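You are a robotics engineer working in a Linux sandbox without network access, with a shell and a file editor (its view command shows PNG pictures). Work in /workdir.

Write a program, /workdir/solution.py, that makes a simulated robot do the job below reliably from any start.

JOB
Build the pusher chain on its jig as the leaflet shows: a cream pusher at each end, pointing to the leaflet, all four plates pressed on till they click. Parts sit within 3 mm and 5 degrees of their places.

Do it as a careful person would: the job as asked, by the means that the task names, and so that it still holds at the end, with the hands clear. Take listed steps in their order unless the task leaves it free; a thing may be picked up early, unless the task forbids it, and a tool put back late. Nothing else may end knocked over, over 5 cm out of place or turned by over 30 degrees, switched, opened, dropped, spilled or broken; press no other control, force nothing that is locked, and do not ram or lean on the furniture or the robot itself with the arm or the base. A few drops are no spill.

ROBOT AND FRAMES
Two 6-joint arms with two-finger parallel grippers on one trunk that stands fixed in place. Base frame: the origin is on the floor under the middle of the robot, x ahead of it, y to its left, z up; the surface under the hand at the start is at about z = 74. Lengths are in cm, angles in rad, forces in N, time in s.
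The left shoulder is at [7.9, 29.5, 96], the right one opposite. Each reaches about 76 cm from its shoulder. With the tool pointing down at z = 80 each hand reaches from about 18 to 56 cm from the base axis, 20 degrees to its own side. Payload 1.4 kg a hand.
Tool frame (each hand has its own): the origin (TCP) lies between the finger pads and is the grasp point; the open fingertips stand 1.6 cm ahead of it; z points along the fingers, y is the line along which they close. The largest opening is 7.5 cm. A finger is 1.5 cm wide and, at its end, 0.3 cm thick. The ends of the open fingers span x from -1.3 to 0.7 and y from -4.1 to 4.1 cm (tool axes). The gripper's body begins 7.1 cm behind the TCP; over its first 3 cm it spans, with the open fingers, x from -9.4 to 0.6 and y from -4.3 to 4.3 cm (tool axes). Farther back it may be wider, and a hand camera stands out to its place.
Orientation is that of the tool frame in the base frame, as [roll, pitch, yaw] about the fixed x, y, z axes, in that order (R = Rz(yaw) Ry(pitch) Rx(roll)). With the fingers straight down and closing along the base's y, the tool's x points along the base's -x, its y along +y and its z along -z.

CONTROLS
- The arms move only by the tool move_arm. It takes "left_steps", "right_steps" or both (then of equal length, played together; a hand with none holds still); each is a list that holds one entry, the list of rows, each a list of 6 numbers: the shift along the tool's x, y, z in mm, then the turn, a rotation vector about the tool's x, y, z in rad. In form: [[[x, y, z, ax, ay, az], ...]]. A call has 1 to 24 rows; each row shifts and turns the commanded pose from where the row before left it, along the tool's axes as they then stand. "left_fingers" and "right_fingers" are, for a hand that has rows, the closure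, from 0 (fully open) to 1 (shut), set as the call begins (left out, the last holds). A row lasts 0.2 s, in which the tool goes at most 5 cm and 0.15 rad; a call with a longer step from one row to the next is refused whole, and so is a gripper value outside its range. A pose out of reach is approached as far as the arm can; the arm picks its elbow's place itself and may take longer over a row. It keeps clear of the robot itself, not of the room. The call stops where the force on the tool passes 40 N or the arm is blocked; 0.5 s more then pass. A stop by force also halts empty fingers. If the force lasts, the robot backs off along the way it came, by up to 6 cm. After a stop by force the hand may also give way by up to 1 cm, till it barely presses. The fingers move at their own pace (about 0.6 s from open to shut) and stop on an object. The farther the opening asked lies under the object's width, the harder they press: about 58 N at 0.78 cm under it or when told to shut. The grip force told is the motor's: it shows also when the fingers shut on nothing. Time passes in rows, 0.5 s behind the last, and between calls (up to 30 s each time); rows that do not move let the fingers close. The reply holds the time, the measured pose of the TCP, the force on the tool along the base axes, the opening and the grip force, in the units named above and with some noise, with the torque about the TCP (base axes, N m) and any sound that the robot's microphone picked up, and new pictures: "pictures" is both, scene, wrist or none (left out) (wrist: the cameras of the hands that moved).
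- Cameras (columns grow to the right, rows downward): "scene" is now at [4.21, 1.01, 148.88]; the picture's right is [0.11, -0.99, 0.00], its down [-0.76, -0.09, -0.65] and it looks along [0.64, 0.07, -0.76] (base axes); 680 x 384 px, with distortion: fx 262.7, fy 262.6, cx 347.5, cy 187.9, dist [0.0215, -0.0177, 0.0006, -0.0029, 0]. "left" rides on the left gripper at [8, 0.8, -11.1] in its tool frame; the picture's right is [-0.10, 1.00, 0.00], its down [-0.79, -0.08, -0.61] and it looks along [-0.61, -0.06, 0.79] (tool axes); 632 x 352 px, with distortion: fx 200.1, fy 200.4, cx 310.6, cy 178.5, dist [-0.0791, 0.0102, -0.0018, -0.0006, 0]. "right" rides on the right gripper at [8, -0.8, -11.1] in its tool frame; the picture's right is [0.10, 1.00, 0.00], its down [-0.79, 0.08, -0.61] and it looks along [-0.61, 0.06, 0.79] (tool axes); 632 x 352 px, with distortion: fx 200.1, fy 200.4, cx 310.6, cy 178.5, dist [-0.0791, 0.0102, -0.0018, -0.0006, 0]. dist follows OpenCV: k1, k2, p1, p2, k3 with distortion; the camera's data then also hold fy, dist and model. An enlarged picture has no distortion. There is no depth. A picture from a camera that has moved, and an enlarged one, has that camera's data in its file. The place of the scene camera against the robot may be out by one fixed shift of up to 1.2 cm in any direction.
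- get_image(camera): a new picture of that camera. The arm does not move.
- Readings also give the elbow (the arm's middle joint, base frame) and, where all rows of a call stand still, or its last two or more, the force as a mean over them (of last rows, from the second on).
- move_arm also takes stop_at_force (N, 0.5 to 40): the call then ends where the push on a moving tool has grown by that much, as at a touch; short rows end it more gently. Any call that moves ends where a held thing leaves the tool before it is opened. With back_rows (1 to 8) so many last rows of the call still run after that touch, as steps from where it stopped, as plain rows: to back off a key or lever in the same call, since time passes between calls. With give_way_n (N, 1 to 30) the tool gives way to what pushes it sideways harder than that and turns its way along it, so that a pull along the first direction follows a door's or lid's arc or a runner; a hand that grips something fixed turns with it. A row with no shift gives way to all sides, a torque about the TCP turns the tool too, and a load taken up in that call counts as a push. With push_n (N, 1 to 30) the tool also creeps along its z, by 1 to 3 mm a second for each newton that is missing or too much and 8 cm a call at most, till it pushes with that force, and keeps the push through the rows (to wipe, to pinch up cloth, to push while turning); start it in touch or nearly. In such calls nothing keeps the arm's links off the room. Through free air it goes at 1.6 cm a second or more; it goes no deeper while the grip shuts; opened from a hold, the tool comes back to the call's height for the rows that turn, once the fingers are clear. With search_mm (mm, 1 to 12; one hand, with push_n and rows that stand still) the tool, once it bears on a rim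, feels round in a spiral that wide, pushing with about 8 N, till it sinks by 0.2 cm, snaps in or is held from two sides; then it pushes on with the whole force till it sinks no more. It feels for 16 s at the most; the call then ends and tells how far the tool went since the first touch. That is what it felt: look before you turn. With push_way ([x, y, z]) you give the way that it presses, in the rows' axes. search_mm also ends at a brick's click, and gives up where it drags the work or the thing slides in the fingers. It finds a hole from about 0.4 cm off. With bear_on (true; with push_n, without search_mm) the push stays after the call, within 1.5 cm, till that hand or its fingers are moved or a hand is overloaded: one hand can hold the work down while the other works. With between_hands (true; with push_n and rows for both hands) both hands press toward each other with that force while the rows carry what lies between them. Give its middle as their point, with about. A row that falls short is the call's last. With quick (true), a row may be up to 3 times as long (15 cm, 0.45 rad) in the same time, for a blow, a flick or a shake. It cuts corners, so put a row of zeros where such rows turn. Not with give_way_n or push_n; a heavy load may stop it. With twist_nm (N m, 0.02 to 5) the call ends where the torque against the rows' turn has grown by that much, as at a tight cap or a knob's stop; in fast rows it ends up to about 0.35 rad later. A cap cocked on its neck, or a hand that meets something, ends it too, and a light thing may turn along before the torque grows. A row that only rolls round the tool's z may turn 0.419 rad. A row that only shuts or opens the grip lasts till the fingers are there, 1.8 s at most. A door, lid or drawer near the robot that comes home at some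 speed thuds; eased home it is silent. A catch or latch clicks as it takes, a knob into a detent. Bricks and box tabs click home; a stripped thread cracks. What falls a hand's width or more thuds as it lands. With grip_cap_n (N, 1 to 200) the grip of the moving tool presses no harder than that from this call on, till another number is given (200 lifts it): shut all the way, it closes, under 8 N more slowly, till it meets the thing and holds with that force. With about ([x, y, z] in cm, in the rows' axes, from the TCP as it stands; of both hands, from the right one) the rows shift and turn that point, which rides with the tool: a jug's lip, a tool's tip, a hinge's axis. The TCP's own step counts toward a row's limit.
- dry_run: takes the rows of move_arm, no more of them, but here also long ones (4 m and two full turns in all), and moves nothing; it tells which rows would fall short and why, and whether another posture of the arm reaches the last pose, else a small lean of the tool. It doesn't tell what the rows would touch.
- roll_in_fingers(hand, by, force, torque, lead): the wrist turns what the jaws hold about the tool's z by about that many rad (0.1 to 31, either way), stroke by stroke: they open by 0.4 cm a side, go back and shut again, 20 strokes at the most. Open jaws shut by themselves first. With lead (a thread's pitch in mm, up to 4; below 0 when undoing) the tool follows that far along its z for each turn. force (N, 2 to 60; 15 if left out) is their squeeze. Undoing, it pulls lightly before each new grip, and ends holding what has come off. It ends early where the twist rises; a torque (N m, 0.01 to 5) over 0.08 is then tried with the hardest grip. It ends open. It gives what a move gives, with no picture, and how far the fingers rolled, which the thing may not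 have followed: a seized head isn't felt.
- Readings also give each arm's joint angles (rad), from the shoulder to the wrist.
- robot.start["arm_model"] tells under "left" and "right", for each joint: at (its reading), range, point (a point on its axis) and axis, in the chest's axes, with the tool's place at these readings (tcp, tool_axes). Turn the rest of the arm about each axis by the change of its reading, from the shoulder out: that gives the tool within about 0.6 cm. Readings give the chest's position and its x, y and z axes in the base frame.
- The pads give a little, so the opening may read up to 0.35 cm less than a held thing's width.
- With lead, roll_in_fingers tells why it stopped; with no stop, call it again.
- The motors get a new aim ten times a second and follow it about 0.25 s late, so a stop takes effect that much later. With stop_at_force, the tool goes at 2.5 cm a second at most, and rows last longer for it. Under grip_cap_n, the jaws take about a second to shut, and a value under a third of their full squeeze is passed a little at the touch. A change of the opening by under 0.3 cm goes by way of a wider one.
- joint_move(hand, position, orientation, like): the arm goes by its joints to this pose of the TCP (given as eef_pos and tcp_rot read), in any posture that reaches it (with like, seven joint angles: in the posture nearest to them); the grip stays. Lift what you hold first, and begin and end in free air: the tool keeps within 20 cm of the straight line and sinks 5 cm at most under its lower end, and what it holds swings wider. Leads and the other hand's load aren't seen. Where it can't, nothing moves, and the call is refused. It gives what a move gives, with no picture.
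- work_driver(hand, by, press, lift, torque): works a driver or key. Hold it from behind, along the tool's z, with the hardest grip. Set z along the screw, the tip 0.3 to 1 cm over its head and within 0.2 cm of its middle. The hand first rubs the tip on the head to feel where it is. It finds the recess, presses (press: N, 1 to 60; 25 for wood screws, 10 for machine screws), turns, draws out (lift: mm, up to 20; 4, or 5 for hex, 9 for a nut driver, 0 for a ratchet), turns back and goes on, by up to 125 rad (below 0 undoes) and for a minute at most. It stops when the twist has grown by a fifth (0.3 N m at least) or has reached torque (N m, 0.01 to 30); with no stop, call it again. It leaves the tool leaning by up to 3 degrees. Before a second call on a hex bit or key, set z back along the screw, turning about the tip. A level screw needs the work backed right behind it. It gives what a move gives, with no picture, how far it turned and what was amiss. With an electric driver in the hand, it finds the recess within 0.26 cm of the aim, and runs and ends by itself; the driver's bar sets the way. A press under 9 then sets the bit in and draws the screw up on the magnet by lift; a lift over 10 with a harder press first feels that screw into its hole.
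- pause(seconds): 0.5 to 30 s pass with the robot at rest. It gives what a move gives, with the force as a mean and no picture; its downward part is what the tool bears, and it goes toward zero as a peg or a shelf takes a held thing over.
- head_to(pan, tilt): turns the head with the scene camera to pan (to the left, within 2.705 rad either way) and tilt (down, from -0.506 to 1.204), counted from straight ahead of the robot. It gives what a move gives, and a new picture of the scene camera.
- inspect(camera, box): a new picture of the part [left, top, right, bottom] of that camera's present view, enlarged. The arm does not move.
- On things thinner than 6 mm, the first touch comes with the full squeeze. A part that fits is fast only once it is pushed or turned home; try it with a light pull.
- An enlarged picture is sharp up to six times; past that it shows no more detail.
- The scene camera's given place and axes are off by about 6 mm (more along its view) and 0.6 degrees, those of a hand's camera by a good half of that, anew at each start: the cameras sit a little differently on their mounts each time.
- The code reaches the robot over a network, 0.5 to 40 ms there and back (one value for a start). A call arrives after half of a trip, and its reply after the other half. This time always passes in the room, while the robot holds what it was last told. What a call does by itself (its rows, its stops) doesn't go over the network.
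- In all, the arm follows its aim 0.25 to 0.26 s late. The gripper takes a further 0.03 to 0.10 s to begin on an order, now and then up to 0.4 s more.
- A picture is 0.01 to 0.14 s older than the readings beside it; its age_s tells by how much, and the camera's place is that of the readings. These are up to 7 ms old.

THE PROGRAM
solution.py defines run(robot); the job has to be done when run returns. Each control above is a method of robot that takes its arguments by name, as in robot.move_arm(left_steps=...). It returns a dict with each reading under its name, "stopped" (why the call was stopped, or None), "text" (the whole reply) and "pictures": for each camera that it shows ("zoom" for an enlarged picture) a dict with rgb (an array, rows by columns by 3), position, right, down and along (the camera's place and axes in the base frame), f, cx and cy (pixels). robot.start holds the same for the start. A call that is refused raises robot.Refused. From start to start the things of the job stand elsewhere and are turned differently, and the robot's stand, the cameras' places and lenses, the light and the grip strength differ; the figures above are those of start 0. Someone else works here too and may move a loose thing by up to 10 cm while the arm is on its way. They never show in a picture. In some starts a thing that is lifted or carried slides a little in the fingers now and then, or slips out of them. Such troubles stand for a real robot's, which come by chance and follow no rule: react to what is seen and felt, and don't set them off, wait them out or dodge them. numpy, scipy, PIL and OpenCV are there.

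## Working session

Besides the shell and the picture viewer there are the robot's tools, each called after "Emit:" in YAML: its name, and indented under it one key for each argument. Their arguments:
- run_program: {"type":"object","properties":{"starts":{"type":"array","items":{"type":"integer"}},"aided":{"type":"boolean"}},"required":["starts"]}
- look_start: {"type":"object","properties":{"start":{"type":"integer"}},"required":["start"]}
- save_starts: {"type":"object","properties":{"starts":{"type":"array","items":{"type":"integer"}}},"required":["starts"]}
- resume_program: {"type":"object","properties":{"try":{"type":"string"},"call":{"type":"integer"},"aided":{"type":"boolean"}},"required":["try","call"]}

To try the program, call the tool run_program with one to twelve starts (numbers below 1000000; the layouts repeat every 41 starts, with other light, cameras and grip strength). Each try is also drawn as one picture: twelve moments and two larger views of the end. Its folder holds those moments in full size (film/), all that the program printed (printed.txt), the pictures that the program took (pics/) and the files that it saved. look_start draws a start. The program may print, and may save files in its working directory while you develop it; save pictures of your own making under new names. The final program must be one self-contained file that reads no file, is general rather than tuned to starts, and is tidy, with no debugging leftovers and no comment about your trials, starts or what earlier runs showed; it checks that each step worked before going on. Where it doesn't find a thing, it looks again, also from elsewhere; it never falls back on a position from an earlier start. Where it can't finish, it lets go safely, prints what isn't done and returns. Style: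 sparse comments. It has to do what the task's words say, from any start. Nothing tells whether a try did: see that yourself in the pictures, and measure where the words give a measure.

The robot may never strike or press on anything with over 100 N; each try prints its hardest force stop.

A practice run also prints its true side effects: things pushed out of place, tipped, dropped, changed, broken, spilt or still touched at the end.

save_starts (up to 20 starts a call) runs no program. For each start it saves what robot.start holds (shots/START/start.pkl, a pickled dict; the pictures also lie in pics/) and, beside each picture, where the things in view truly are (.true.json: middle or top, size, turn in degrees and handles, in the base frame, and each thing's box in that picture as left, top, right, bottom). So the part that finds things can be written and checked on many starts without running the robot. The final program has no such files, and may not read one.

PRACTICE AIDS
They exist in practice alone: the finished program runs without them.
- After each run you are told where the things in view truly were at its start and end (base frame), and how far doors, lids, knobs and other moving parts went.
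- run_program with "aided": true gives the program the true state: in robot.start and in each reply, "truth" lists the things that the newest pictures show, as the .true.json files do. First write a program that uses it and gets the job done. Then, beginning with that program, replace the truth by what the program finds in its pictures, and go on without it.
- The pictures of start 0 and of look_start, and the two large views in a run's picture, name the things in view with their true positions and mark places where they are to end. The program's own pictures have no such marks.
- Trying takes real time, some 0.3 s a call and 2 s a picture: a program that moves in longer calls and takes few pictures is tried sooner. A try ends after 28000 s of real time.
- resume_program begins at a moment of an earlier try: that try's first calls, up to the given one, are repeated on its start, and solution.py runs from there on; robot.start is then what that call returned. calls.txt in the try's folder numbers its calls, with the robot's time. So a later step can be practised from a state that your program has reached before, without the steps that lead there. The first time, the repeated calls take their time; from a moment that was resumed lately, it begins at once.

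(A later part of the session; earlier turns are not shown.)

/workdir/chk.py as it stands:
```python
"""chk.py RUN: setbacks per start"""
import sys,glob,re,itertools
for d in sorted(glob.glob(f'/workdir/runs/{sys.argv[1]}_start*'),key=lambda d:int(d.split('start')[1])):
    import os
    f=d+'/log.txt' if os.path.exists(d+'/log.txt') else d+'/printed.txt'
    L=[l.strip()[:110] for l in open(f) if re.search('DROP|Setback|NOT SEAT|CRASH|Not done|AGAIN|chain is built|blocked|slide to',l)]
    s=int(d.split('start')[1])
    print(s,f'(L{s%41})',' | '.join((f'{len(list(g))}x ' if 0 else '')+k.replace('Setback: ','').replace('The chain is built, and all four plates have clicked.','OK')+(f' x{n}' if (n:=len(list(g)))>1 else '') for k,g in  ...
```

Emit:
run_program:
  starts: [304,290,294,296,298,299,300,301,302,303,306,307]

```text
start 304: the program ran to its end; ended at 1119 s after 802 calls; force stops 0; side effects: none; picture: runs/030_start304/film.png
truly, at the start (base frame, cm): pin link middle [37.4, 48.5, 75.4], turned -118.0 degrees; inner link middle [47.4, -27.4, 74.9], turned -83.0 degrees; pin link middle [30.1, 28.8, 75.4], turned -23.0 degrees; inner link middle [34.8, -16.5, 74.9], turned 60.0 degrees; pin link middle [21.7, 27.0, 75.4], turned 174.0 degrees; inner link middle [50.7, -19.6, 74.9], turned -104.0 degrees; pin link middle [39.1, 40.8, 75.4], turned -60.0 degrees; inner link middle [35.3, -22.3, 74.9], turned -171.0 degrees; pusher plate middle [29.3, 9.0, 76.3], turned -90.0 degrees; plain plate middle [28.8, 16.9, 75.3], turned -90.0 degrees; plain plate middle [44.8, 1.8, 75.5], turned -77.0 degrees; pusher plate middle [29.5, -2.2, 75.8], turned -92.0 degrees; leaflet middle [70.6, 1.5, 87.3], turned -83.0 degrees
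truly, at the end (base frame, cm): pin link middle [42.5, 3.2, 76.6], turned -90.0 degrees; inner link middle [42.5, 14.0, 76.4], turned 91.0 degrees; pin link middle [42.5, 17.6, 76.6], turned -90.0 degrees; inner link middle [42.5, -0.4, 76.4], turned 89.0 degrees; pin link middle [42.5, -4.0, 76.6], turned 90.0 degrees; inner link middle [42.5, -7.6, 76.4], turned -90.0 degrees; pin link middle [42.5, 10.4, 76.6], turned -90.0 degrees; inner link middle [42.5, 6.8, 76.4], turned -90.0 degrees; pusher plate middle [45.3, 17.6, 78.0], turned -89.0 degrees; plain plate middle [42.5, 10.4, 77.5], turned -90.0 degrees; plain plate middle [42.5, 3.2, 77.5], turned -90.0 degrees; pusher plate middle [45.3, -4.0, 78.0], turned -90.0 degrees

start 290: the program ran to its end; ended at 1214 s after 876 calls; force stops 0; side effects: none; picture: runs/030_start290/film.png
truly, at the start (base frame, cm): pin link middle [62.9, 25.6, 75.4], turned 148.0 degrees; inner link middle [45.6, -19.0, 74.9], turned -165.0 degrees; pin link middle [48.4, 21.2, 75.4], turned -86.0 degrees; inner link middle [55.5, -31.5, 74.9], turned 179.0 degrees; pin link middle [41.0, 25.6, 75.4], turned 74.0 degrees; inner link middle [44.7, -32.6, 74.9], turned 131.0 degrees; pin link middle [33.3, 40.5, 75.4], turned -9.0 degrees; inner link middle [38.4, -33.9, 74.9], turned -108.0 degrees; pusher plate middle [41.3, 8.1, 75.5], turned -72.0 degrees; plain plate middle [31.7, 18.7, 74.2], turned -73.0 degrees; plain plate middle [51.9, -10.0, 75.6], turned 85.0 degrees; pusher plate middle [39.5, -7.3, 75.8], turned -91.0 degrees
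truly, at the end (base frame, cm): pin link middle [52.5, -8.9, 76.6], turned 90.0 degrees; inner link middle [52.5, -12.5, 76.4], turned 90.0 degrees; pin link middle [52.5, -1.8, 76.6], turned -90.0 degrees; inner link middle [52.5, 1.7, 76.4], turned 89.0 degrees; pin link middle [52.5, 12.5, 76.6], turned 90.0 degrees; inner link middle [52.6, 8.9, 76.4], turned 90.0 degrees; pin link middle [52.5, 5.3, 76.6], turned -90.0 degrees; inner link middle [52.5, -5.4, 76.4], turned 91.0 degrees; pusher plate middle [55.4, 12.5, 78.0], turned -90.0 degrees; plain plate middle [52.5, 5.3, 77.5], turned 90.0 degrees; plain plate middle [52.5, -1.8, 77.5], turned 90.0 degrees; pusher plate middle [55.4, -9.0, 78.0], turned -90.0 degrees

start 294: the program ran to its end; ended at 1274 s after 891 calls; force stops 0; side effects: none; picture: runs/030_start294/film.png
truly, at the start (base frame, cm): pin link middle [30.1, 22.5, 75.4], turned -16.0 degrees; inner link middle [40.3, -27.6, 74.9], turned 132.0 degrees; pin link middle [32.2, 43.6, 75.4], turned 159.0 degrees; inner link middle [28.8, -29.1, 74.9], turned 164.0 degrees; pin link middle [39.3, 29.4, 75.4], turned -163.0 degrees; inner link middle [47.4, -37.6, 74.9], turned 127.0 degrees; pin link middle [24.6, 16.5, 75.4], turned 87.0 degrees; inner link middle [35.2, -20.5, 74.9], turned -70.0 degrees; pusher plate middle [33.4, 2.1, 75.3], turned 110.0 degrees; plain plate middle [43.1, 3.7, 75.6], turned 117.0 degrees; plain plate middle [26.1, -18.6, 75.8], turned 58.0 degrees; pusher plate middle [41.1, -11.4, 76.1], turned -147.0 degrees; leaflet middle [62.1, -3.0, 87.3], turned -94.0 degrees
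truly, at the end (base frame, cm): pin link middle [42.5, 7.5, 76.6], turned -90.0 degrees; inner link middle [42.5, -17.6, 76.4], turned -89.0 degrees; pin link middle [42.5, -6.8, 76.6], turned -90.0 degrees; inner link middle [42.5, 3.9, 76.4], turned 90.0 degrees; pin link middle [42.5, 0.3, 76.6], turned -90.0 degrees; inner link middle [42.5, -3.2, 76.4], turned -90.0 degrees; pin link middle [42.5, -14.0, 76.6], turned 90.0 degrees; inner link middle [42.5, -10.4, 76.4], turned -91.0 degrees; pusher plate middle [45.3, 7.5, 78.0], turned -90.0 degrees; plain plate middle [42.5, 0.3, 77.5], turned 90.0 degrees; plain plate middle [42.5, -6.8, 77.5], turned 90.0 degrees; pusher plate middle [45.3, -14.0, 78.0], turned -90.0 degrees

start 296: the program ran to its end; ended at 1246 s after 917 calls; force stops 0; side effects: none; picture: runs/030_start296/film.png
truly, at the start (base frame, cm): pin link middle [42.9, 44.4, 75.4], turned -108.0 degrees; inner link middle [43.6, -13.6, 74.9], turned 97.0 degrees; pin link middle [41.9, 26.1, 75.4], turned 107.0 degrees; inner link middle [45.8, -33.2, 74.9], turned -21.0 degrees; pin link middle [32.0, 38.0, 75.4], turned 10.0 degrees; inner link middle [38.1, -13.7, 74.9], turned 24.0 degrees; pin link middle [31.7, 44.3, 75.4], turned 38.0 degrees; inner link middle [30.9, -23.6, 74.9], turned 74.0 degrees; pusher plate middle [33.6, 10.5, 75.8], turned -17.0 degrees; plain plate middle [25.1, 19.4, 74.2], turned 45.0 degrees; plain plate middle [45.4, -4.7, 75.5], turned 81.0 degrees; pusher plate middle [46.3, 6.6, 76.1], turned -41.0 degrees
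truly, at the end (base frame, cm): pin link middle [47.5, 8.2, 76.6], turned -90.0 degrees; inner link middle [47.5, 4.7, 76.4], turned 90.0 degrees; pin link middle [47.5, 1.1, 76.6], turned 90.0 degrees; inner link middle [47.5, -2.5, 76.4], turned 90.0 degrees; pin link middle [47.6, 22.5, 76.6], turned -90.0 degrees; inner link middle [47.6, 18.9, 76.4], turned -90.0 degrees; pin link middle [47.5, 15.4, 76.6], turned -90.0 degrees; inner link middle [47.6, 11.8, 76.4], turned -90.0 degrees; pusher plate middle [50.3, 1.0, 78.0], turned -90.0 degrees; plain plate middle [47.5, 15.4, 77.5], turned -90.0 degrees; plain plate middle [47.5, 8.2, 77.5], turned 90.0 degrees; pusher plate middle [50.4, 22.5, 78.0], turned -90.0 degrees

start 298: the program ran to its end; ended at 1371 s after 1027 calls; force stops 0; side effects: none; picture: runs/030_start298/film.png
truly, at the start (base frame, cm): pin link middle [36.2, 19.2, 75.4], turned -145.0 degrees; inner link middle [38.5, -22.8, 74.9], turned 98.0 degrees; pin link middle [37.9, 35.9, 75.4], turned -146.0 degrees; inner link middle [38.7, -14.4, 74.9], turned 158.0 degrees; pin link middle [64.0, 44.7, 75.4], turned 82.0 degrees; inner link middle [50.3, -20.4, 74.9], turned 40.0 degrees; pin link middle [46.4, 52.7, 75.4], turned 95.0 degrees; inner link middle [51.0, -13.6, 74.9], turned 61.0 degrees; pusher plate middle [55.0, 21.0, 75.9], turned -36.0 degrees; plain plate middle [41.0, 26.4, 75.0], turned -115.0 degrees; plain plate middle [48.0, -6.4, 74.6], turned -180.0 degrees; pusher plate middle [54.6, 10.3, 75.9], turned -155.0 degrees
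truly, at the end (base frame, cm): pin link middle [57.5, 22.5, 76.6], turned -90.0 degrees; inner link middle [57.6, 11.8, 76.4], turned 90.0 degrees; pin link middle [57.5, 15.4, 76.6], turned -90.0 degrees; inner link middle [57.5, 19.0, 76.4], turned -90.0 degrees; pin link middle [57.6, 1.0, 76.6], turned 90.0 degrees; inner link middle [50.3, -20.5, 74.9], turned 40.0 degrees; pin link middle [57.5, 8.2, 76.6], turned 90.0 degrees; inner link middle [57.6, 4.6, 76.4], turned -90.0 degrees; pusher plate middle [60.4, 22.5, 78.0], turned -90.0 degrees; plain plate middle [57.5, 15.4, 77.5], turned -90.0 degrees; plain plate middle [57.5, 8.2, 77.5], turned -90.0 degrees; pusher plate middle [60.4, 1.0, 78.0], turned -90.0 degrees

start 299: the program ran to its end; ended at 1494 s after 1078 calls; force stops 0; side effects: none; picture: runs/030_start299/film.png
truly, at the start (base frame, cm): pin link middle [44.9, 36.6, 75.4], turned 126.0 degrees; inner link middle [40.6, -32.1, 74.9], turned 78.0 degrees; pin link middle [51.1, 43.8, 75.4], turned 125.0 degrees; inner link middle [31.8, -5.6, 74.9], turned -128.0 degrees; pin link middle [63.2, 26.6, 75.4], turned -8.0 degrees; inner link middle [44.5, -16.0, 74.9], turned 83.0 degrees; pin link middle [34.8, 27.1, 75.4], turned -178.0 degrees; inner link middle [56.4, -23.3, 74.9], turned 2.0 degrees; pusher plate middle [47.3, 3.9, 75.6], turned 70.0 degrees; plain plate middle [54.4, 17.0, 75.6], turned 21.0 degrees; plain plate middle [30.1, -1.0, 74.2], turned 25.0 degrees; pusher plate middle [37.0, 2.6, 76.3], turned -153.0 degrees
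truly, at the end (base frame, cm): pin link middle [52.5, 10.4, 76.6], turned 90.0 degrees; inner link middle [52.5, 6.8, 76.4], turned -90.0 degrees; pin link middle [52.5, 3.2, 76.6], turned 90.0 degrees; inner link middle [52.5, 14.0, 76.4], turned 90.0 degrees; pin link middle [52.5, -4.0, 76.6], turned -90.0 degrees; inner link middle [52.5, -7.5, 76.4], turned -90.0 degrees; pin link middle [52.5, 17.5, 76.6], turned 90.0 degrees; inner link middle [52.5, -0.4, 76.4], turned 90.0 degrees; pusher plate middle [55.4, -4.0, 78.0], turned -90.0 degrees; plain plate middle [52.5, 3.2, 77.5], turned -90.0 degrees; plain plate middle [52.5, 10.4, 77.5], turned 90.0 degrees; pusher plate middle [55.3, 17.5, 78.0], turned -91.0 degrees

start 300: the program ran to its end; ended at 1358 s after 991 calls; force stops 0; side effects: none; picture: runs/030_start300/film.png
truly, at the start (base frame, cm): pin link middle [49.5, 21.6, 75.4], turned 34.0 degrees; inner link middle [48.1, -34.4, 74.9], turned 79.0 degrees; pin link middle [37.6, 23.8, 75.4], turned 73.0 degrees; inner link middle [37.5, -5.6, 74.9], turned -77.0 degrees; pin link middle [60.4, 46.5, 75.4], turned -46.0 degrees; inner link middle [54.3, -23.6, 74.9], turned -6.0 degrees; pin link middle [51.4, 37.8, 75.4], turned -157.0 degrees; inner link middle [47.1, -45.1, 74.9], turned 75.0 degrees; pusher plate middle [57.2, 10.2, 76.1], turned -17.0 degrees; plain plate middle [42.4, 5.8, 75.8], turned -76.0 degrees; plain plate middle [47.1, -16.5, 74.6], turned 163.0 degrees; pusher plate middle [46.2, -7.7, 75.3], turned 36.0 degrees
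truly, at the end (base frame, cm): pin link middle [57.5, 5.3, 76.6], turned 90.0 degrees; inner link middle [57.5, 8.9, 76.4], turned -91.0 degrees; pin link middle [57.5, 12.6, 76.6], turned 91.0 degrees; inner link middle [57.5, -12.6, 76.4], turned -91.0 degrees; pin link middle [57.5, -1.8, 76.6], turned -90.0 degrees; inner link middle [57.6, -5.4, 76.4], turned -90.0 degrees; pin link middle [57.5, -9.0, 76.6], turned -90.0 degrees; inner link middle [57.5, 1.8, 76.4], turned 90.0 degrees; pusher plate middle [60.4, 12.6, 78.0], turned -89.0 degrees; plain plate middle [57.5, 5.3, 77.5], turned 90.0 degrees; plain plate middle [57.5, -1.8, 77.5], turned 91.0 degrees; pusher plate middle [60.4, -9.0, 78.0], turned -90.0 degrees

start 301: the program ran to its end; ended at 1303 s after 890 calls; force stops 0; side effects: none; picture: runs/030_start301/film.png
truly, at the start (base frame, cm): pin link middle [37.8, 24.8, 75.4], turned -29.0 degrees; inner link middle [21.4, -35.6, 74.9], turned 119.0 degrees; pin link middle [39.6, 19.8, 75.4], turned 2.0 degrees; inner link middle [45.6, -44.4, 74.9], turned -136.0 degrees; pin link middle [30.0, 12.7, 75.4], turned -19.0 degrees; inner link middle [30.7, -30.9, 74.9], turned 96.0 degrees; pin link middle [48.8, 38.0, 75.4], turned -117.0 degrees; inner link middle [28.6, -45.6, 74.9], turned 75.0 degrees; pusher plate middle [43.1, 3.5, 76.1], turned -103.0 degrees; plain plate middle [36.4, 8.6, 74.2], turned -61.0 degrees; plain plate middle [37.8, -21.4, 75.1], turned -145.0 degrees; pusher plate middle [33.5, -11.8, 75.3], turned -35.0 degrees; leaflet middle [65.8, -17.4, 87.3], turned -92.0 degrees
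truly, at the end (base frame, cm): pin link middle [42.5, -6.8, 76.6], turned -90.0 degrees; inner link middle [42.5, 3.9, 76.4], turned 90.0 degrees; pin link middle [42.5, 0.3, 76.6], turned -90.0 degrees; inner link middle [42.5, -17.6, 76.4], turned -90.0 degrees; pin link middle [42.5, 7.6, 76.6], turned 90.0 degrees; inner link middle [42.4, -10.4, 76.4], turned -90.0 degrees; pin link middle [42.5, -14.0, 76.6], turned -89.0 degrees; inner link middle [42.5, -3.2, 76.4], turned -91.0 degrees; pusher plate middle [45.3, 7.6, 78.0], turned -89.0 degrees; plain plate middle [42.5, 0.3, 77.5], turned -90.0 degrees; plain plate middle [42.5, -6.8, 77.5], turned -90.0 degrees; pusher plate middle [45.3, -14.0, 78.0], turned -89.0 degrees

start 302: the program ran to its end; ended at 1196 s after 902 calls; force stops 0; side effects: none; picture: runs/030_start302/film.png
truly, at the start (base frame, cm): pin link middle [43.2, 23.7, 75.4], turned 111.0 degrees; inner link middle [47.9, -35.9, 74.9], turned 61.0 degrees; pin link middle [38.1, 34.7, 75.4], turned -163.0 degrees; inner link middle [56.0, -24.7, 74.9], turned -161.0 degrees; pin link middle [46.4, 13.7, 75.4], turned 32.0 degrees; inner link middle [46.8, -28.4, 74.9], turned -42.0 degrees; pin link middle [31.2, 8.0, 75.4], turned -169.0 degrees; inner link middle [38.4, -46.7, 74.9], turned -34.0 degrees; pusher plate middle [50.0, 3.3, 76.0], turned 23.0 degrees; plain plate middle [39.4, 13.3, 74.5], turned -90.0 degrees; plain plate middle [45.2, -16.7, 74.5], turned -140.0 degrees; pusher plate middle [46.7, -10.3, 75.0], turned -167.0 degrees
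truly, at the end (base frame, cm): pin link middle [52.5, 0.4, 76.6], turned 90.0 degrees; inner link middle [52.5, -17.5, 76.4], turned -89.0 degrees; pin link middle [52.5, -6.8, 76.6], turned -90.0 degrees; inner link middle [52.5, 4.0, 76.4], turned 89.0 degrees; pin link middle [52.5, 7.6, 76.6], turned 90.0 degrees; inner link middle [52.5, -10.4, 76.4], turned -91.0 degrees; pin link middle [52.5, -13.9, 76.6], turned 90.0 degrees; inner link middle [52.4, -3.2, 76.4], turned -90.0 degrees; pusher plate middle [55.3, 7.6, 78.0], turned -90.0 degrees; plain plate middle [52.5, 0.4, 77.5], turned 90.0 degrees; plain plate middle [52.5, -6.8, 77.5], turned -90.0 degrees; pusher plate middle [55.3, -13.9, 78.0], turned -90.0 degrees

start 303: the program ran to its end; ended at 1152 s after 846 calls; force stops 0; side effects: none; picture: runs/030_start303/film.png
truly, at the start (base frame, cm): pin link middle [36.8, 36.6, 75.4], turned 25.0 degrees; inner link middle [28.2, -22.7, 74.9], turned -113.0 degrees; pin link middle [41.9, 50.4, 75.4], turned 48.0 degrees; inner link middle [59.4, -34.4, 74.9], turned 32.0 degrees; pin link middle [36.7, 29.5, 75.4], turned 18.0 degrees; inner link middle [57.8, -17.1, 74.9], turned -4.0 degrees; pin link middle [50.7, 45.9, 75.4], turned 52.0 degrees; inner link middle [40.9, -25.1, 74.9], turned -101.0 degrees; pusher plate middle [41.1, 15.5, 75.4], turned -46.0 degrees; plain plate middle [29.5, 19.1, 75.6], turned 141.0 degrees; plain plate middle [37.1, -11.4, 74.6], turned -6.0 degrees; pusher plate middle [27.6, 1.5, 75.2], turned 9.0 degrees; leaflet middle [69.1, 16.8, 87.3], turned -82.0 degrees
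truly, at the end (base frame, cm): pin link middle [47.5, 10.4, 76.6], turned -90.0 degrees; inner link middle [47.5, -7.6, 76.4], turned 90.0 degrees; pin link middle [47.5, -4.0, 76.6], turned 90.0 degrees; inner link middle [47.6, 13.9, 76.4], turned 90.0 degrees; pin link middle [47.5, 17.5, 76.6], turned 91.0 degrees; inner link middle [47.5, 6.8, 76.4], turned 90.0 degrees; pin link middle [47.5, 3.2, 76.6], turned 90.0 degrees; inner link middle [47.5, -0.4, 76.4], turned 89.0 degrees; pusher plate middle [50.4, 17.5, 78.0], turned -89.0 degrees; plain plate middle [47.5, 3.2, 77.5], turned 91.0 degrees; plain plate middle [47.5, 10.4, 77.5], turned 90.0 degrees; pusher plate middle [50.3, -4.0, 78.0], turned -90.0 degrees

start 306: the program ran to its end; ended at 1112 s after 837 calls; force stops 0; side effects: none; picture: runs/030_start306/film.png
truly, at the start (base frame, cm): pin link middle [41.5, 4.6, 75.4], turned 65.0 degrees; inner link middle [48.2, -20.2, 74.9], turned 64.0 degrees; pin link middle [52.0, 29.9, 75.4], turned 61.0 degrees; inner link middle [35.8, -38.9, 74.9], turned -33.0 degrees; pin link middle [33.9, 29.4, 75.4], turned -37.0 degrees; inner link middle [32.5, -18.1, 74.9], turned -168.0 degrees; pin link middle [27.9, 31.7, 75.4], turned -90.0 degrees; inner link middle [36.3, -28.8, 74.9], turned -78.0 degrees; pusher plate middle [46.4, 14.2, 76.1], turned -146.0 degrees; plain plate middle [38.1, 24.2, 74.2], turned 1.0 degrees; plain plate middle [46.3, -7.8, 75.6], turned -150.0 degrees; pusher plate middle [34.3, 1.0, 76.3], turned -90.0 degrees
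truly, at the end (base frame, cm): pin link middle [47.5, 3.2, 76.6], turned 90.0 degrees; inner link middle [47.5, 6.8, 76.4], turned 91.0 degrees; pin link middle [47.5, 10.4, 76.6], turned 90.0 degrees; inner link middle [47.5, -7.6, 76.4], turned 90.0 degrees; pin link middle [47.5, 17.5, 76.6], turned -90.0 degrees; inner link middle [47.5, -0.4, 76.4], turned -91.0 degrees; pin link middle [47.5, -4.0, 76.6], turned -90.0 degrees; inner link middle [47.5, 14.0, 76.4], turned 89.0 degrees; pusher plate middle [50.4, 17.5, 78.0], turned -90.0 degrees; plain plate middle [47.5, 3.2, 77.5], turned -90.0 degrees; plain plate middle [47.5, 10.4, 77.5], turned -90.0 degrees; pusher plate middle [50.3, -4.0, 78.0], turned -90.0 degrees

start 307: the program ran to its end; ended at 1157 s after 844 calls; force stops 0; side effects: none; picture: runs/030_start307/film.png
truly, at the start (base frame, cm): pin link middle [49.6, 44.1, 75.4], turned -129.0 degrees; inner link middle [28.5, -16.9, 74.9], turned 45.0 degrees; pin link middle [33.0, 37.2, 75.4], turned -134.0 degrees; inner link middle [53.0, -22.6, 74.9], turned -103.0 degrees; pin link middle [26.0, 39.6, 75.4], turned -95.0 degrees; inner link middle [42.9, -20.5, 74.9], turned -107.0 degrees; pin link middle [44.4, 36.6, 75.4], turned 147.0 degrees; inner link middle [37.1, -15.1, 74.9], turned 116.0 degrees; pusher plate middle [40.1, 14.1, 74.8], turned -173.0 degrees; plain plate middle [30.2, 24.5, 75.6], turned -60.0 degrees; plain plate middle [38.6, -7.9, 74.2], turned 28.0 degrees; pusher plate middle [27.5, 4.4, 74.9], turned -127.0 degrees
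truly, at the end (base frame, cm): pin link middle [47.5, 8.2, 76.6], turned -90.0 degrees; inner link middle [47.6, 18.9, 76.4], turned -91.0 degrees; pin link middle [47.5, 22.5, 76.6], turned -89.0 degrees; inner link middle [47.5, -2.5, 76.4], turned -90.0 degrees; pin link middle [47.5, 1.1, 76.6], turned -90.0 degrees; inner link middle [47.5, 4.6, 76.4], turned -90.0 degrees; pin link middle [47.5, 15.4, 76.6], turned 89.0 degrees; inner link middle [47.5, 11.8, 76.4], turned 90.0 degrees; pusher plate middle [50.4, 22.6, 78.0], turned -89.0 degrees; plain plate middle [47.5, 15.4, 77.5], turned -91.0 degrees; plain plate middle [47.5, 8.2, 77.5], turned -90.0 degrees; pusher plate middle [50.3, 1.1, 78.0], turned -90.0 degrees
```

```bash
cd /workdir && python chk.py 030; grep -v "servo\|trim\|learn\|  down" runs/030_start298/log.txt | cut -c1-200 | sed -n 1,175p
```

```text
290 (L3) OK
294 (L7) NOT SEATED | the left arm fell short: stopped in row 1 (left hand): the held thing left the tool; the commanded po | OK
296 (L9) one inner link is not where it was seen | OK
298 (L11) STOP stopped in row 4 (right hand): the arm was blocked; the commanded pose is now the measured one [ 0.22  1. | the right arm fell short: stopped in row 4 (right hand): the arm was blocked; the commanded pose is n | OK
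299 (L12) one pusher plate is not where it was seen x3 | OK
300 (L13) one plain plate is not where it was seen | OK
301 (L14) one inner link is not where it was seen | no hand can get at one plain plate | OK
302 (L15) OK
303 (L16) OK
304 (L17) one pin link is not where it was seen | OK
306 (L19) OK
307 (L20) one plain plate is not where it was seen | OK
white [1.   1.01 1.  ]
   pusher plate [0.95 0.91] next 0.51
   inner link [0.89 0.87 0.84 0.78] next 0
   pin link [0.88 0.78 0.72 0.69] next 0.31
   plain plate [0.9  0.87] next 0.52

  part pusher plate [53.05 19.07 75.2 ] tilt 1 score 0.95
  part pusher plate [53.06 13.12 75.28] tilt 5 score 0.91
  part inner link [ 37.86 -14.13  74.05] tilt 0 score 0.89
  part inner link [ 50.24 -13.4   73.98] tilt 1 score 0.87
  part inner link [ 49.4  -20.28  74.04] tilt 1 score 0.84
  part inner link [ 37.65 -22.51  74.01] tilt 2 score 0.78
  part pin link [35.89 19.63 74.06] tilt 0 score 0.88
  part pin link [37.76 36.52 74.02] tilt 1 score 0.78
  part pin link [64.19 45.04 74.05] tilt 1 score 0.72
  part pin link [46.62 53.43 74.02] tilt 1 score 0.69
  part plain plate [47.26 -6.07 74.48] tilt 32 score 0.90
  part plain plate [40.81 26.78 74.91] tilt 20 score 0.87
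white left [1.07 1.01 0.93]
white right [1.06 1.01 0.94]
   pusher plate [0.95 0.91] next 0.51
   inner link [0.89 0.87 0.85 0.79] next 0
   pin link [0.88 0.78 0.71 0.69] next 0.31
   plain plate [0.89 0.87] next 0.54

  part pusher plate [53.05 19.08 75.21] tilt 1 score 0.95
  part pusher plate [53.06 13.13 75.27] tilt 5 score 0.91
  part inner link [ 37.85 -14.13  74.05] tilt 0 score 0.89
  part inner link [ 50.24 -13.4   73.98] tilt 1 score 0.87
  part inner link [ 49.4  -20.27  74.05] tilt 1 score 0.85
  part inner link [ 37.65 -22.51  74.02] tilt 2 score 0.79
  part pin link [35.89 19.64 74.05] tilt 0 score 0.88
  part pin link [37.76 36.52 74.02] tilt 1 score 0.78
  part pin link [64.2  45.05 74.04] tilt 1 score 0.71
  part pin link [46.62 53.43 74.02] tilt 1 score 0.69
  part plain plate [47.26 -6.07 74.48] tilt 32 score 0.89
  part plain plate [40.81 26.78 74.91] tilt 20 score 0.87
[1] locate pusher plate [0.8] ends 0.76 face 0.64 share 0.59 tilt 1.2 z 75.11 d [-1.86 -0.22 -0.94 -1.26 -1.11  0.16]
== pusher plate [52.87 19.05] left w1.2/1.2 pitch 15 to [47.06 28.89 74.  ] cost 1.8
[2] locate pusher plate [0.72] ends 0.72 face 0.64 share 0.54 tilt 1.0 z 75.11 d [-0.6  -0.43 -0.05  0.24  0.05 -0.01]
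shut gap 1.28 for 1.2 touches False miss [ 0.95  0.04 -0.04  0.08  0.39  0.01] F [-3.69  1.7   0.83]
[3] in hand 0.66 share 0.49 gap 1.28 d [-0.02  0.23 -1.21  0.79  0.5   0.58]
[4] in hand 0.64 share 0.50 gap 1.28 d [ 0.08 -0.04 -0.07  0.02 -0.1   0.08]
[5] locate pusher plate [0.77] ends 0.72 face 1.00 share 0.93 tilt 4.8 z 75.47 d [-0.57 -0.2   1.93 -0.08  0.13  0.25]
== pusher plate [53.   13.11] left w1.2/1.2 pitch 15 to [51.4  32.12 74.  ] cost 2.1
[6] locate pusher plate [0.69] ends 0.64 face 1.00 share 0.97 tilt 4.6 z 75.38 d [-0.34 -0.3  -0.85 -0.23 -0.   -0.15]
shut gap 1.1 for 1.2 touches False miss [ 0.83 -0.63  0.26 -0.17 -0.19 -0.1 ] F [ 3.34 -1.2  -0.12]
[7] in hand 0.74 share 0.84 gap 1.1 d [ 0.29 -0.09 -0.37 -0.11  0.48 -0.09]
[8] in hand 0.78 share 0.84 gap 1.1 d [ 0.04  0.06 -0.01  0.2   0.12  0.07]
[9] locate pin link [0.84] ends 0.79 face 1.00 share 1.00 tilt 0.1 z 74.00 d [-2.32 -1.09 -0.52 -0.19 -0.26 -0.08]
== pin link [35.66 19.53] left w4.38/4.38 pitch 22 to -10.8 cost 0.8
[10] locate pin link [0.81] ends 0.76 face 1.00 share 1.00 tilt 0.1 z 73.98 d [-0.91 -0.26 -0.25 -0.   -0.03  0.15]
shut gap 4.2 for 4.38 touches False miss [ 0.02 -0.39 -0.05 -0.23 -0.22 -0.07] F [ 0.48 -0.22  0.88]
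[11] in hand 0.77 share 0.83 gap 4.2 d [ 0.74 -0.14 -0.29  0.03  0.34 -0.07]
[12] in hand 0.83 share 0.83 gap 4.2 d [ 0.1   0.09 -0.12  0.11 -0.17  0.04]
[13] jig 0.85 n 184 d [-0.2   0.32  1.07  0.2   0.08 -0.1 ]
[14] in hand 0.81 share 0.83 gap 4.2 d [-0.03  0.01  0.04  0.14  0.15  0.09]
[15] jig 0.86 n 174 d [-0.15 -0.04  0.3  -0.    0.01  0.  ]
  over: at [-0.15  0.1   4.1 ] rot [ 0.02  0.22 -0.04] F [ 4.2 -1.  -0.7] gap 4.2
[16] jig 0.84 n 153 d [-0.12 -0.06 -0.49  0.    0.07  0.01]
[17] examine 0.86 [ 0.29 -0.21  0.89] rot [ 0.65 -0.13 -0.08]
[18] locate pin link [0.82] ends 0.77 face 1.00 share 1.00 tilt 0.1 z 74.07 d [-2.9  -3.    0.5  -0.87 -0.63 -0.17]
== pin link [37.47 36.22] left w4.38/4.38 pitch 23 to -3.6 cost 0.9
[19] locate pin link [0.76] ends 0.68 face 1.00 share 1.00 tilt 0.1 z 74.03 d [-0.54 -0.07 -0.37  0.05 -0.03  0.18]
shut gap 4.2 for 4.38 touches False miss [-0.19 -0.36  0.18 -0.19  0.04 -0.08] F [-1.37 -1.02  0.35]
[20] in hand 0.74 share 0.83 gap 4.2 d [ 0.63 -0.14 -0.2  -0.09 -0.1   0.08]
[21] in hand 0.80 share 0.83 gap 4.2 d [-0.11 -0.    0.14 -0.05  0.09 -0.08]
[22] jig 0.76 n 367 d [-0.1   0.34  1.04  0.3   0.05  0.01]
[23] in hand 0.80 share 0.83 gap 4.2 d [-0.07  0.01  0.03  0.08  0.16  0.  ]
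[24] jig 0.75 n 372 d [-0.31 -0.06 -0.44 -0.01  0.07  0.05]
  over: at [-0.22  0.04  2.69] rot [ 0.18 -0.11 -0.05] F [-1.   1.2  0.3] gap 4.2
[25] jig 0.76 n 280 d [ 0.31  0.08  0.3  -0.06 -0.05  0.02]
[26] examine 0.85 [-0.02  0.21  0.62] rot [ 0.27 -0.23 -0.79]
[27] locate pin link [0.8] ends 0.76 face 1.00 share 1.00 tilt 0.1 z 74.20 d [-3.88 -3.85  1.76 -0.36 -0.62 -0.21]
== pin link [46.23 53.05] left w4.38/4.38 pitch 30 to 3.6 cost 1.4
[28] locate pin link [0.78] ends 0.71 face 1.00 share 1.00 tilt 0.0 z 74.16 d [-0.27 -0.19 -0.41 -0.    0.07  0.21]
shut gap 4.2 for 4.38 touches False miss [ 0.96 -0.08 -1.11 -0.13  0.12  0.06] F [1.5  1.06 0.02]
[29] in hand 0.75 share 0.85 gap 4.2 d [ 0.65 -0.16 -1.31 -0.07 -0.18  0.05]
[30] in hand 0.76 share 0.85 gap 4.2 d [ 0.19 -0.02 -0.22 -0.08 -0.26 -0.08]
[31] jig 0.76 n 403 d [-0.19  0.97  0.62  0.2   0.32  0.04]
[32] in hand 0.77 share 0.85 gap 4.2 d [-0.04  0.08 -0.01  0.2   0.1   0.07]
[33] jig 0.76 n 386 d [ 0.55 -0.36  0.58 -0.03 -0.03 -0.02]
  over: at [-0.21  0.15  3.36] rot [-0.36  0.11  0.13] F [ 0.3 -0.4  0. ] gap 4.2
[34] jig 0.73 n 309 d [ 0.28  0.27 -0.07 -0.02  0.09 -0.05]
[35] examine 0.83 [-0.05  0.09  0.55] rot [ 0.38 -0.03 -0.35]
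[36] locate pin link [0.78] ends 0.72 face 1.00 share 1.00 tilt 0.0 z 74.25 d [-3.07 -2.19  2.08 -0.36 -0.51 -0.18]
== pin link [63.89 44.83] left w4.38/4.38 pitch 38 to 10.8 cost 2.4
[37] locate pin link [0.74] ends 0.68 face 1.00 share 1.00 tilt 0.1 z 74.15 d [ 0.71  0.82 -1.03  0.07 -0.04  0.14]
shut gap 4.2 for 4.38 touches False miss [ 0.76  1.04  0.8  -0.05  0.14  0.09] F [-4.66 -1.24  0.62]
[38] in hand 0.70 share 0.85 gap 4.2 d [-0.56 -0.16 -1.33 -0.31 -0.16 -0.17]
[39] in hand 0.73 share 0.85 gap 4.2 d [ 0.24 -0.04 -0.25 -0.01 -0.42 -0.07]
[40] jig 0.72 n 336 d [ 0.16  0.75  0.48  0.19  0.32 -0.04]
[41] in hand 0.75 share 0.85 gap 4.2 d [-0.21  0.05  0.27  0.07  0.25  0.04]
[42] jig 0.71 n 305 d [ 0.11  0.06  0.21  0.06 -0.01 -0.  ]
  over: at [0.07 0.15 2.39] rot [ 0.13 -0.19  0.01] F [0.8 0.1 0. ] gap 4.2
[43] jig 0.70 n 242 d [ 0.16 -0.27  0.18 -0.14  0.07 -0.09]
[44] examine 0.81 [-0.07 -0.46  0.47] rot [ 0.41 -0.11  0.06]
   pusher plate [0.95 0.94] next 0.51
   inner link [0.89 0.86 0.85 0.79] next 0
   plain plate [0.9  0.86] next 0.55

  part pusher plate [47.38 29.14 73.97] tilt 0 score 0.95
  part pusher plate [51.66 32.25 74.01] tilt 0 score 0.94
  part inner link [ 37.85 -14.13  74.06] tilt 0 score 0.89
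  part inner link [ 50.24 -13.4   73.98] tilt 1 score 0.86
  part inner link [ 49.4  -20.28  74.04] tilt 1 score 0.85
  part inner link [ 37.65 -22.51  74.02] tilt 2 score 0.79
  part plain plate [47.26 -6.07 74.48] tilt 32 score 0.90
  part plain plate [40.81 26.79 74.91] tilt 20 score 0.86
[45] locate inner link [0.9] ends 0.89 face 1.00 share 1.00 tilt 0.1 z 74.03 d [-0.43 -1.04 -0.31  0.04 -0.33  0.18]
== inner link [ 37.81 -14.24] right w1.8/1.8 pitch 0 to [42.48 -9.64 74.  ] cost 4.0
[46] locate inner link [0.88] ends 0.90 face 0.78 share 1.00 tilt 0.3 z 73.97 d [ 0.02  0.15 -0.52  0.14  0.25 -0.08]
shut gap 1.65 for 1.8 touches False miss [ 0.13  0.24 -0.12  0.05  0.13  0.08] F [0.26 0.26 1.79]
[47] in hand 0.83 share 0.74 gap 1.65 d [ 0.53  0.04 -0.   -0.13 -0.14 -0.54]
[48] in hand 0.83 share 0.74 gap 1.65 d [ 0.    0.01 -0.01  0.07 -0.06  0.03]
[49] locate inner link [0.76] ends 0.66 face 1.00 share 1.00 tilt 0.4 z 74.07 d [ 0.99  0.06  0.68  0.33 -0.13  0.37]
[50] locate plain plate [0.68] ends 0.75 face 1.00 share 1.00 tilt 30.8 z 74.67 d [ 0.72  1.1   1.94 -1.26  0.16 -0.4 ]
== inner link [42.58 -9.63] left w5.4/5.4 pitch 22 to -7.200000000000001 cost 2.4
[51] locate inner link [0.77] ends 0.64 face 1.00 share 1.00 tilt 0.5 z 74.07 d [-0.69 -0.42  0.    0.11 -0.07  0.09]
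shut gap 5.13 for 5.4 touches False miss [ 0.11 -0.98  0.68  0.01 -0.09 -0.04] F [ 1.72 -1.76 -0.18]
[52] in hand 0.76 share 0.87 gap 5.13 d [ 0.42 -0.11  0.52  0.05  0.08 -0.02]
[53] in hand 0.82 share 0.87 gap 5.13 d [ 0.18  0.01 -0.36 -0.02  0.49 -0.02]
[54] jig 0.64 n 550 d [-0.43 -0.29  1.22  0.4   0.61  0.16]
[55] in hand 0.79 share 0.87 gap 5.13 d [-0.04  0.03  0.03  0.12 -0.25  0.07]
[56] jig 0.66 n 524 d [ 0.11  0.32  0.09 -0.    0.02 -0.01]
  over: at [-0.03  0.3  23.5 ] rot [ 0.14  0.17 -0.03] F [3.6 0.1 0.7] gap 5.13
[57] jig 0.58 n 388 d [ 0.5   0.   -0.33  0.02 -0.01  0.19]
[58] examine 0.57 [ 0.12 -1.47  1.4 ] rot [0.43 0.15 0.31]
[59] locate inner link [0.84] ends 0.84 face 1.00 share 1.00 tilt 0.7 z 73.97 d [-0.7  -2.2  -0.47 -0.36  1.08  0.01]
== inner link [ 37.58 -22.73] right w1.8/1.8 pitch 1 to [40.75 -8.58 74.  ] cost 4.1
[60] locate inner link [0.86] ends 0.90 face 0.98 share 1.00 tilt 0.1 z 73.88 d [-1.13  0.87 -0.98 -0.49  0.54  0.05]
shut gap 1.67 for 1.8 touches False miss [-0.52  0.25 -0.99 -0.14  0.33 -0.17] F [-1.21 -0.64  0.83]
[61] in hand 0.81 share 0.75 gap 1.67 d [ 0.11  0.07 -0.83 -0.04  0.03 -0.17]
[62] in hand 0.85 share 0.75 gap 1.67 d [ 0.04 -0.   -0.07  0.1  -0.01 -0.01]
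[63] locate inner link [0.75] ends 0.66 face 1.00 share 1.00 tilt 0.4 z 74.06 d [1.41 1.42 0.56 0.34 0.07 0.15]
[64] locate plain plate [0.75] ends 0.78 face 1.00 share 1.00 tilt 30.8 z 74.71 d [-0.57  0.79  0.42  0.05  0.29 -0.27]
== inner link [40.89 -8.44] left w5.4/5.4 pitch 22 to 0.0 cost 2.5
[65] locate inner link [0.75] ends 0.64 face 1.00 share 1.00 tilt 0.3 z 74.06 d [-1.04 -0.98  0.08 -0.   -0.08 -0.09]
shut gap 5.13 for 5.4 touches False miss [-1.05  0.42 -1.83  0.02  0.03 -0.04] F [-2.33  2.84  1.15]
[66] in hand 0.78 share 0.86 gap 5.13 d [-1.32 -0.09 -1.12  0.12  0.16  0.07]
[67] in hand 0.83 share 0.86 gap 5.13 d [ 0.35  0.   -0.63 -0.2   0.74 -0.14]
[68] jig 0.60 n 601 d [ 0.22 -0.05  0.51  0.22  0.74  0.02]
[69] in hand 0.81 share 0.86 gap 5.13 d [-0.06 -0.    0.1   0.01 -0.13 -0.02]
[70] jig 0.60 n 591 d [-0.03  0.14 -0.1   0.04  0.09  0.06]
  over: at [ 0.13 -0.19 21.97] rot [-0.15  0.07  0.13] F [-5.4  2.7  0.2] gap 5.13
[71] jig 0.53 n 425 d [ 0.74 -0.31  1.04  0.11  0.06  0.07]
[72] examine 0.50 [ 0.32 -0.29  1.3 ] rot [0.29 0.32 0.25]
[73] locate inner link [0.83] ends 0.65 face 1.00 share 1.00 tilt 0.6 z 74.13 d [-0.53 -1.81  1.56  0.35  1.13  0.08]
[74] locate inner link [0.81] ends 0.58 face 1.00 share 1.00 tilt 0.5 z 74.12 d [ 0.24 -2.14  0.79  1.32  1.31  0.18]
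== inner link [ 50.18 -13.58] right w5.4/5.4 pitch 37 to 14.4 cost 4.6
[75] locate inner link [0.82] ends 0.57 face 1.00 share 1.00 tilt 0.7 z 74.05 d [-0.22  0.27 -0.8  -0.14  0.08 -0.2 ]
shut gap 5.1 for 5.4 touches False miss [ 1.35  1.51  1.53  0.29 -0.37  0.02] F [-0.55 -0.42  0.75]
[76] in hand 0.83 share 0.88 gap 5.1 d [ 1.25  0.07  1.18  0.12  0.26 -0.26]
[77] in hand 0.82 share 0.88 gap 5.1 d [ 0.24  0.01 -0.34  0.22  0.2   0.1 ]
[78] jig 0.66 n 362 d [-0.66 -1.03  2.75 -0.37  0.59 -0.32]
[79] in hand 0.83 share 0.88 gap 5.1 d [-0.    0.06  0.02  0.    0.29  0.02]
[80] jig 0.68 n 360 d [ 1.28  0.49  0.87  0.07 -0.04 -0.02]
  over: at [ 0.16 -0.11 26.53] rot [-0.27  0.37  0.23] F [ 2.7  1.4 -1. ] gap 5.1
[81] jig 0.60 n 256 d [ 0.54 -0.68 -1.48 -0.04  0.06 -0.04]
[82] examine 0.67 [ 0.04 -0.67  0.86] rot [ 0.25 -0.45 -0.29]
[83] locate inner link [0.61] ends 0.71 face 0.90 share 1.00 tilt 0.0 z 74.14 d [-1.07  0.59  0.27 -0.15 -0.43  0.15]
== inner link [ 49.32 -20.43] right w1.8/1.8 pitch 7 to [43.73 -9.57 74.  ] cost 5.2
[84] locate inner link [0.45] ends 0.61 face 0.57 share 0.95 tilt 0.4 z 73.67 d [-2.03 -1.03 -4.72 -0.07  0.39 -0.01]
STOP stopped in row 4 (right hand): the arm was blocked; the commanded pose is now the measured one [ 0.22  1.    1.1   1.06  1.51 -0.51] []
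Setback: the right arm fell short: stopped in row 4 (right hand): the arm was blocked; the commanded pose is now the measured one
   pusher plate [0.95 0.94] next 0.52
   inner link [0.89 0.86 0.79 0.79] next 0.72
   plain plate [0.91 0.87] next 0.7

  part pusher plate [47.38 29.14 73.97] tilt 0 score 0.95
  part pusher plate [51.66 32.25 74.02] tilt 0 score 0.94
  part inner link [ 47.43 -21.84  76.  ] tilt 0 score 0.79
  part plain plate [47.26 -6.07 74.48] tilt 32 score 0.91
  part plain plate [40.81 26.78 74.91] tilt 20 score 0.87
[85] locate inner link [0.9] ends 0.93 face 1.00 share 1.00 tilt 0.4 z 75.94 d [ 0.58 -0.68 -0.68  0.08  0.36 -0.11]
```

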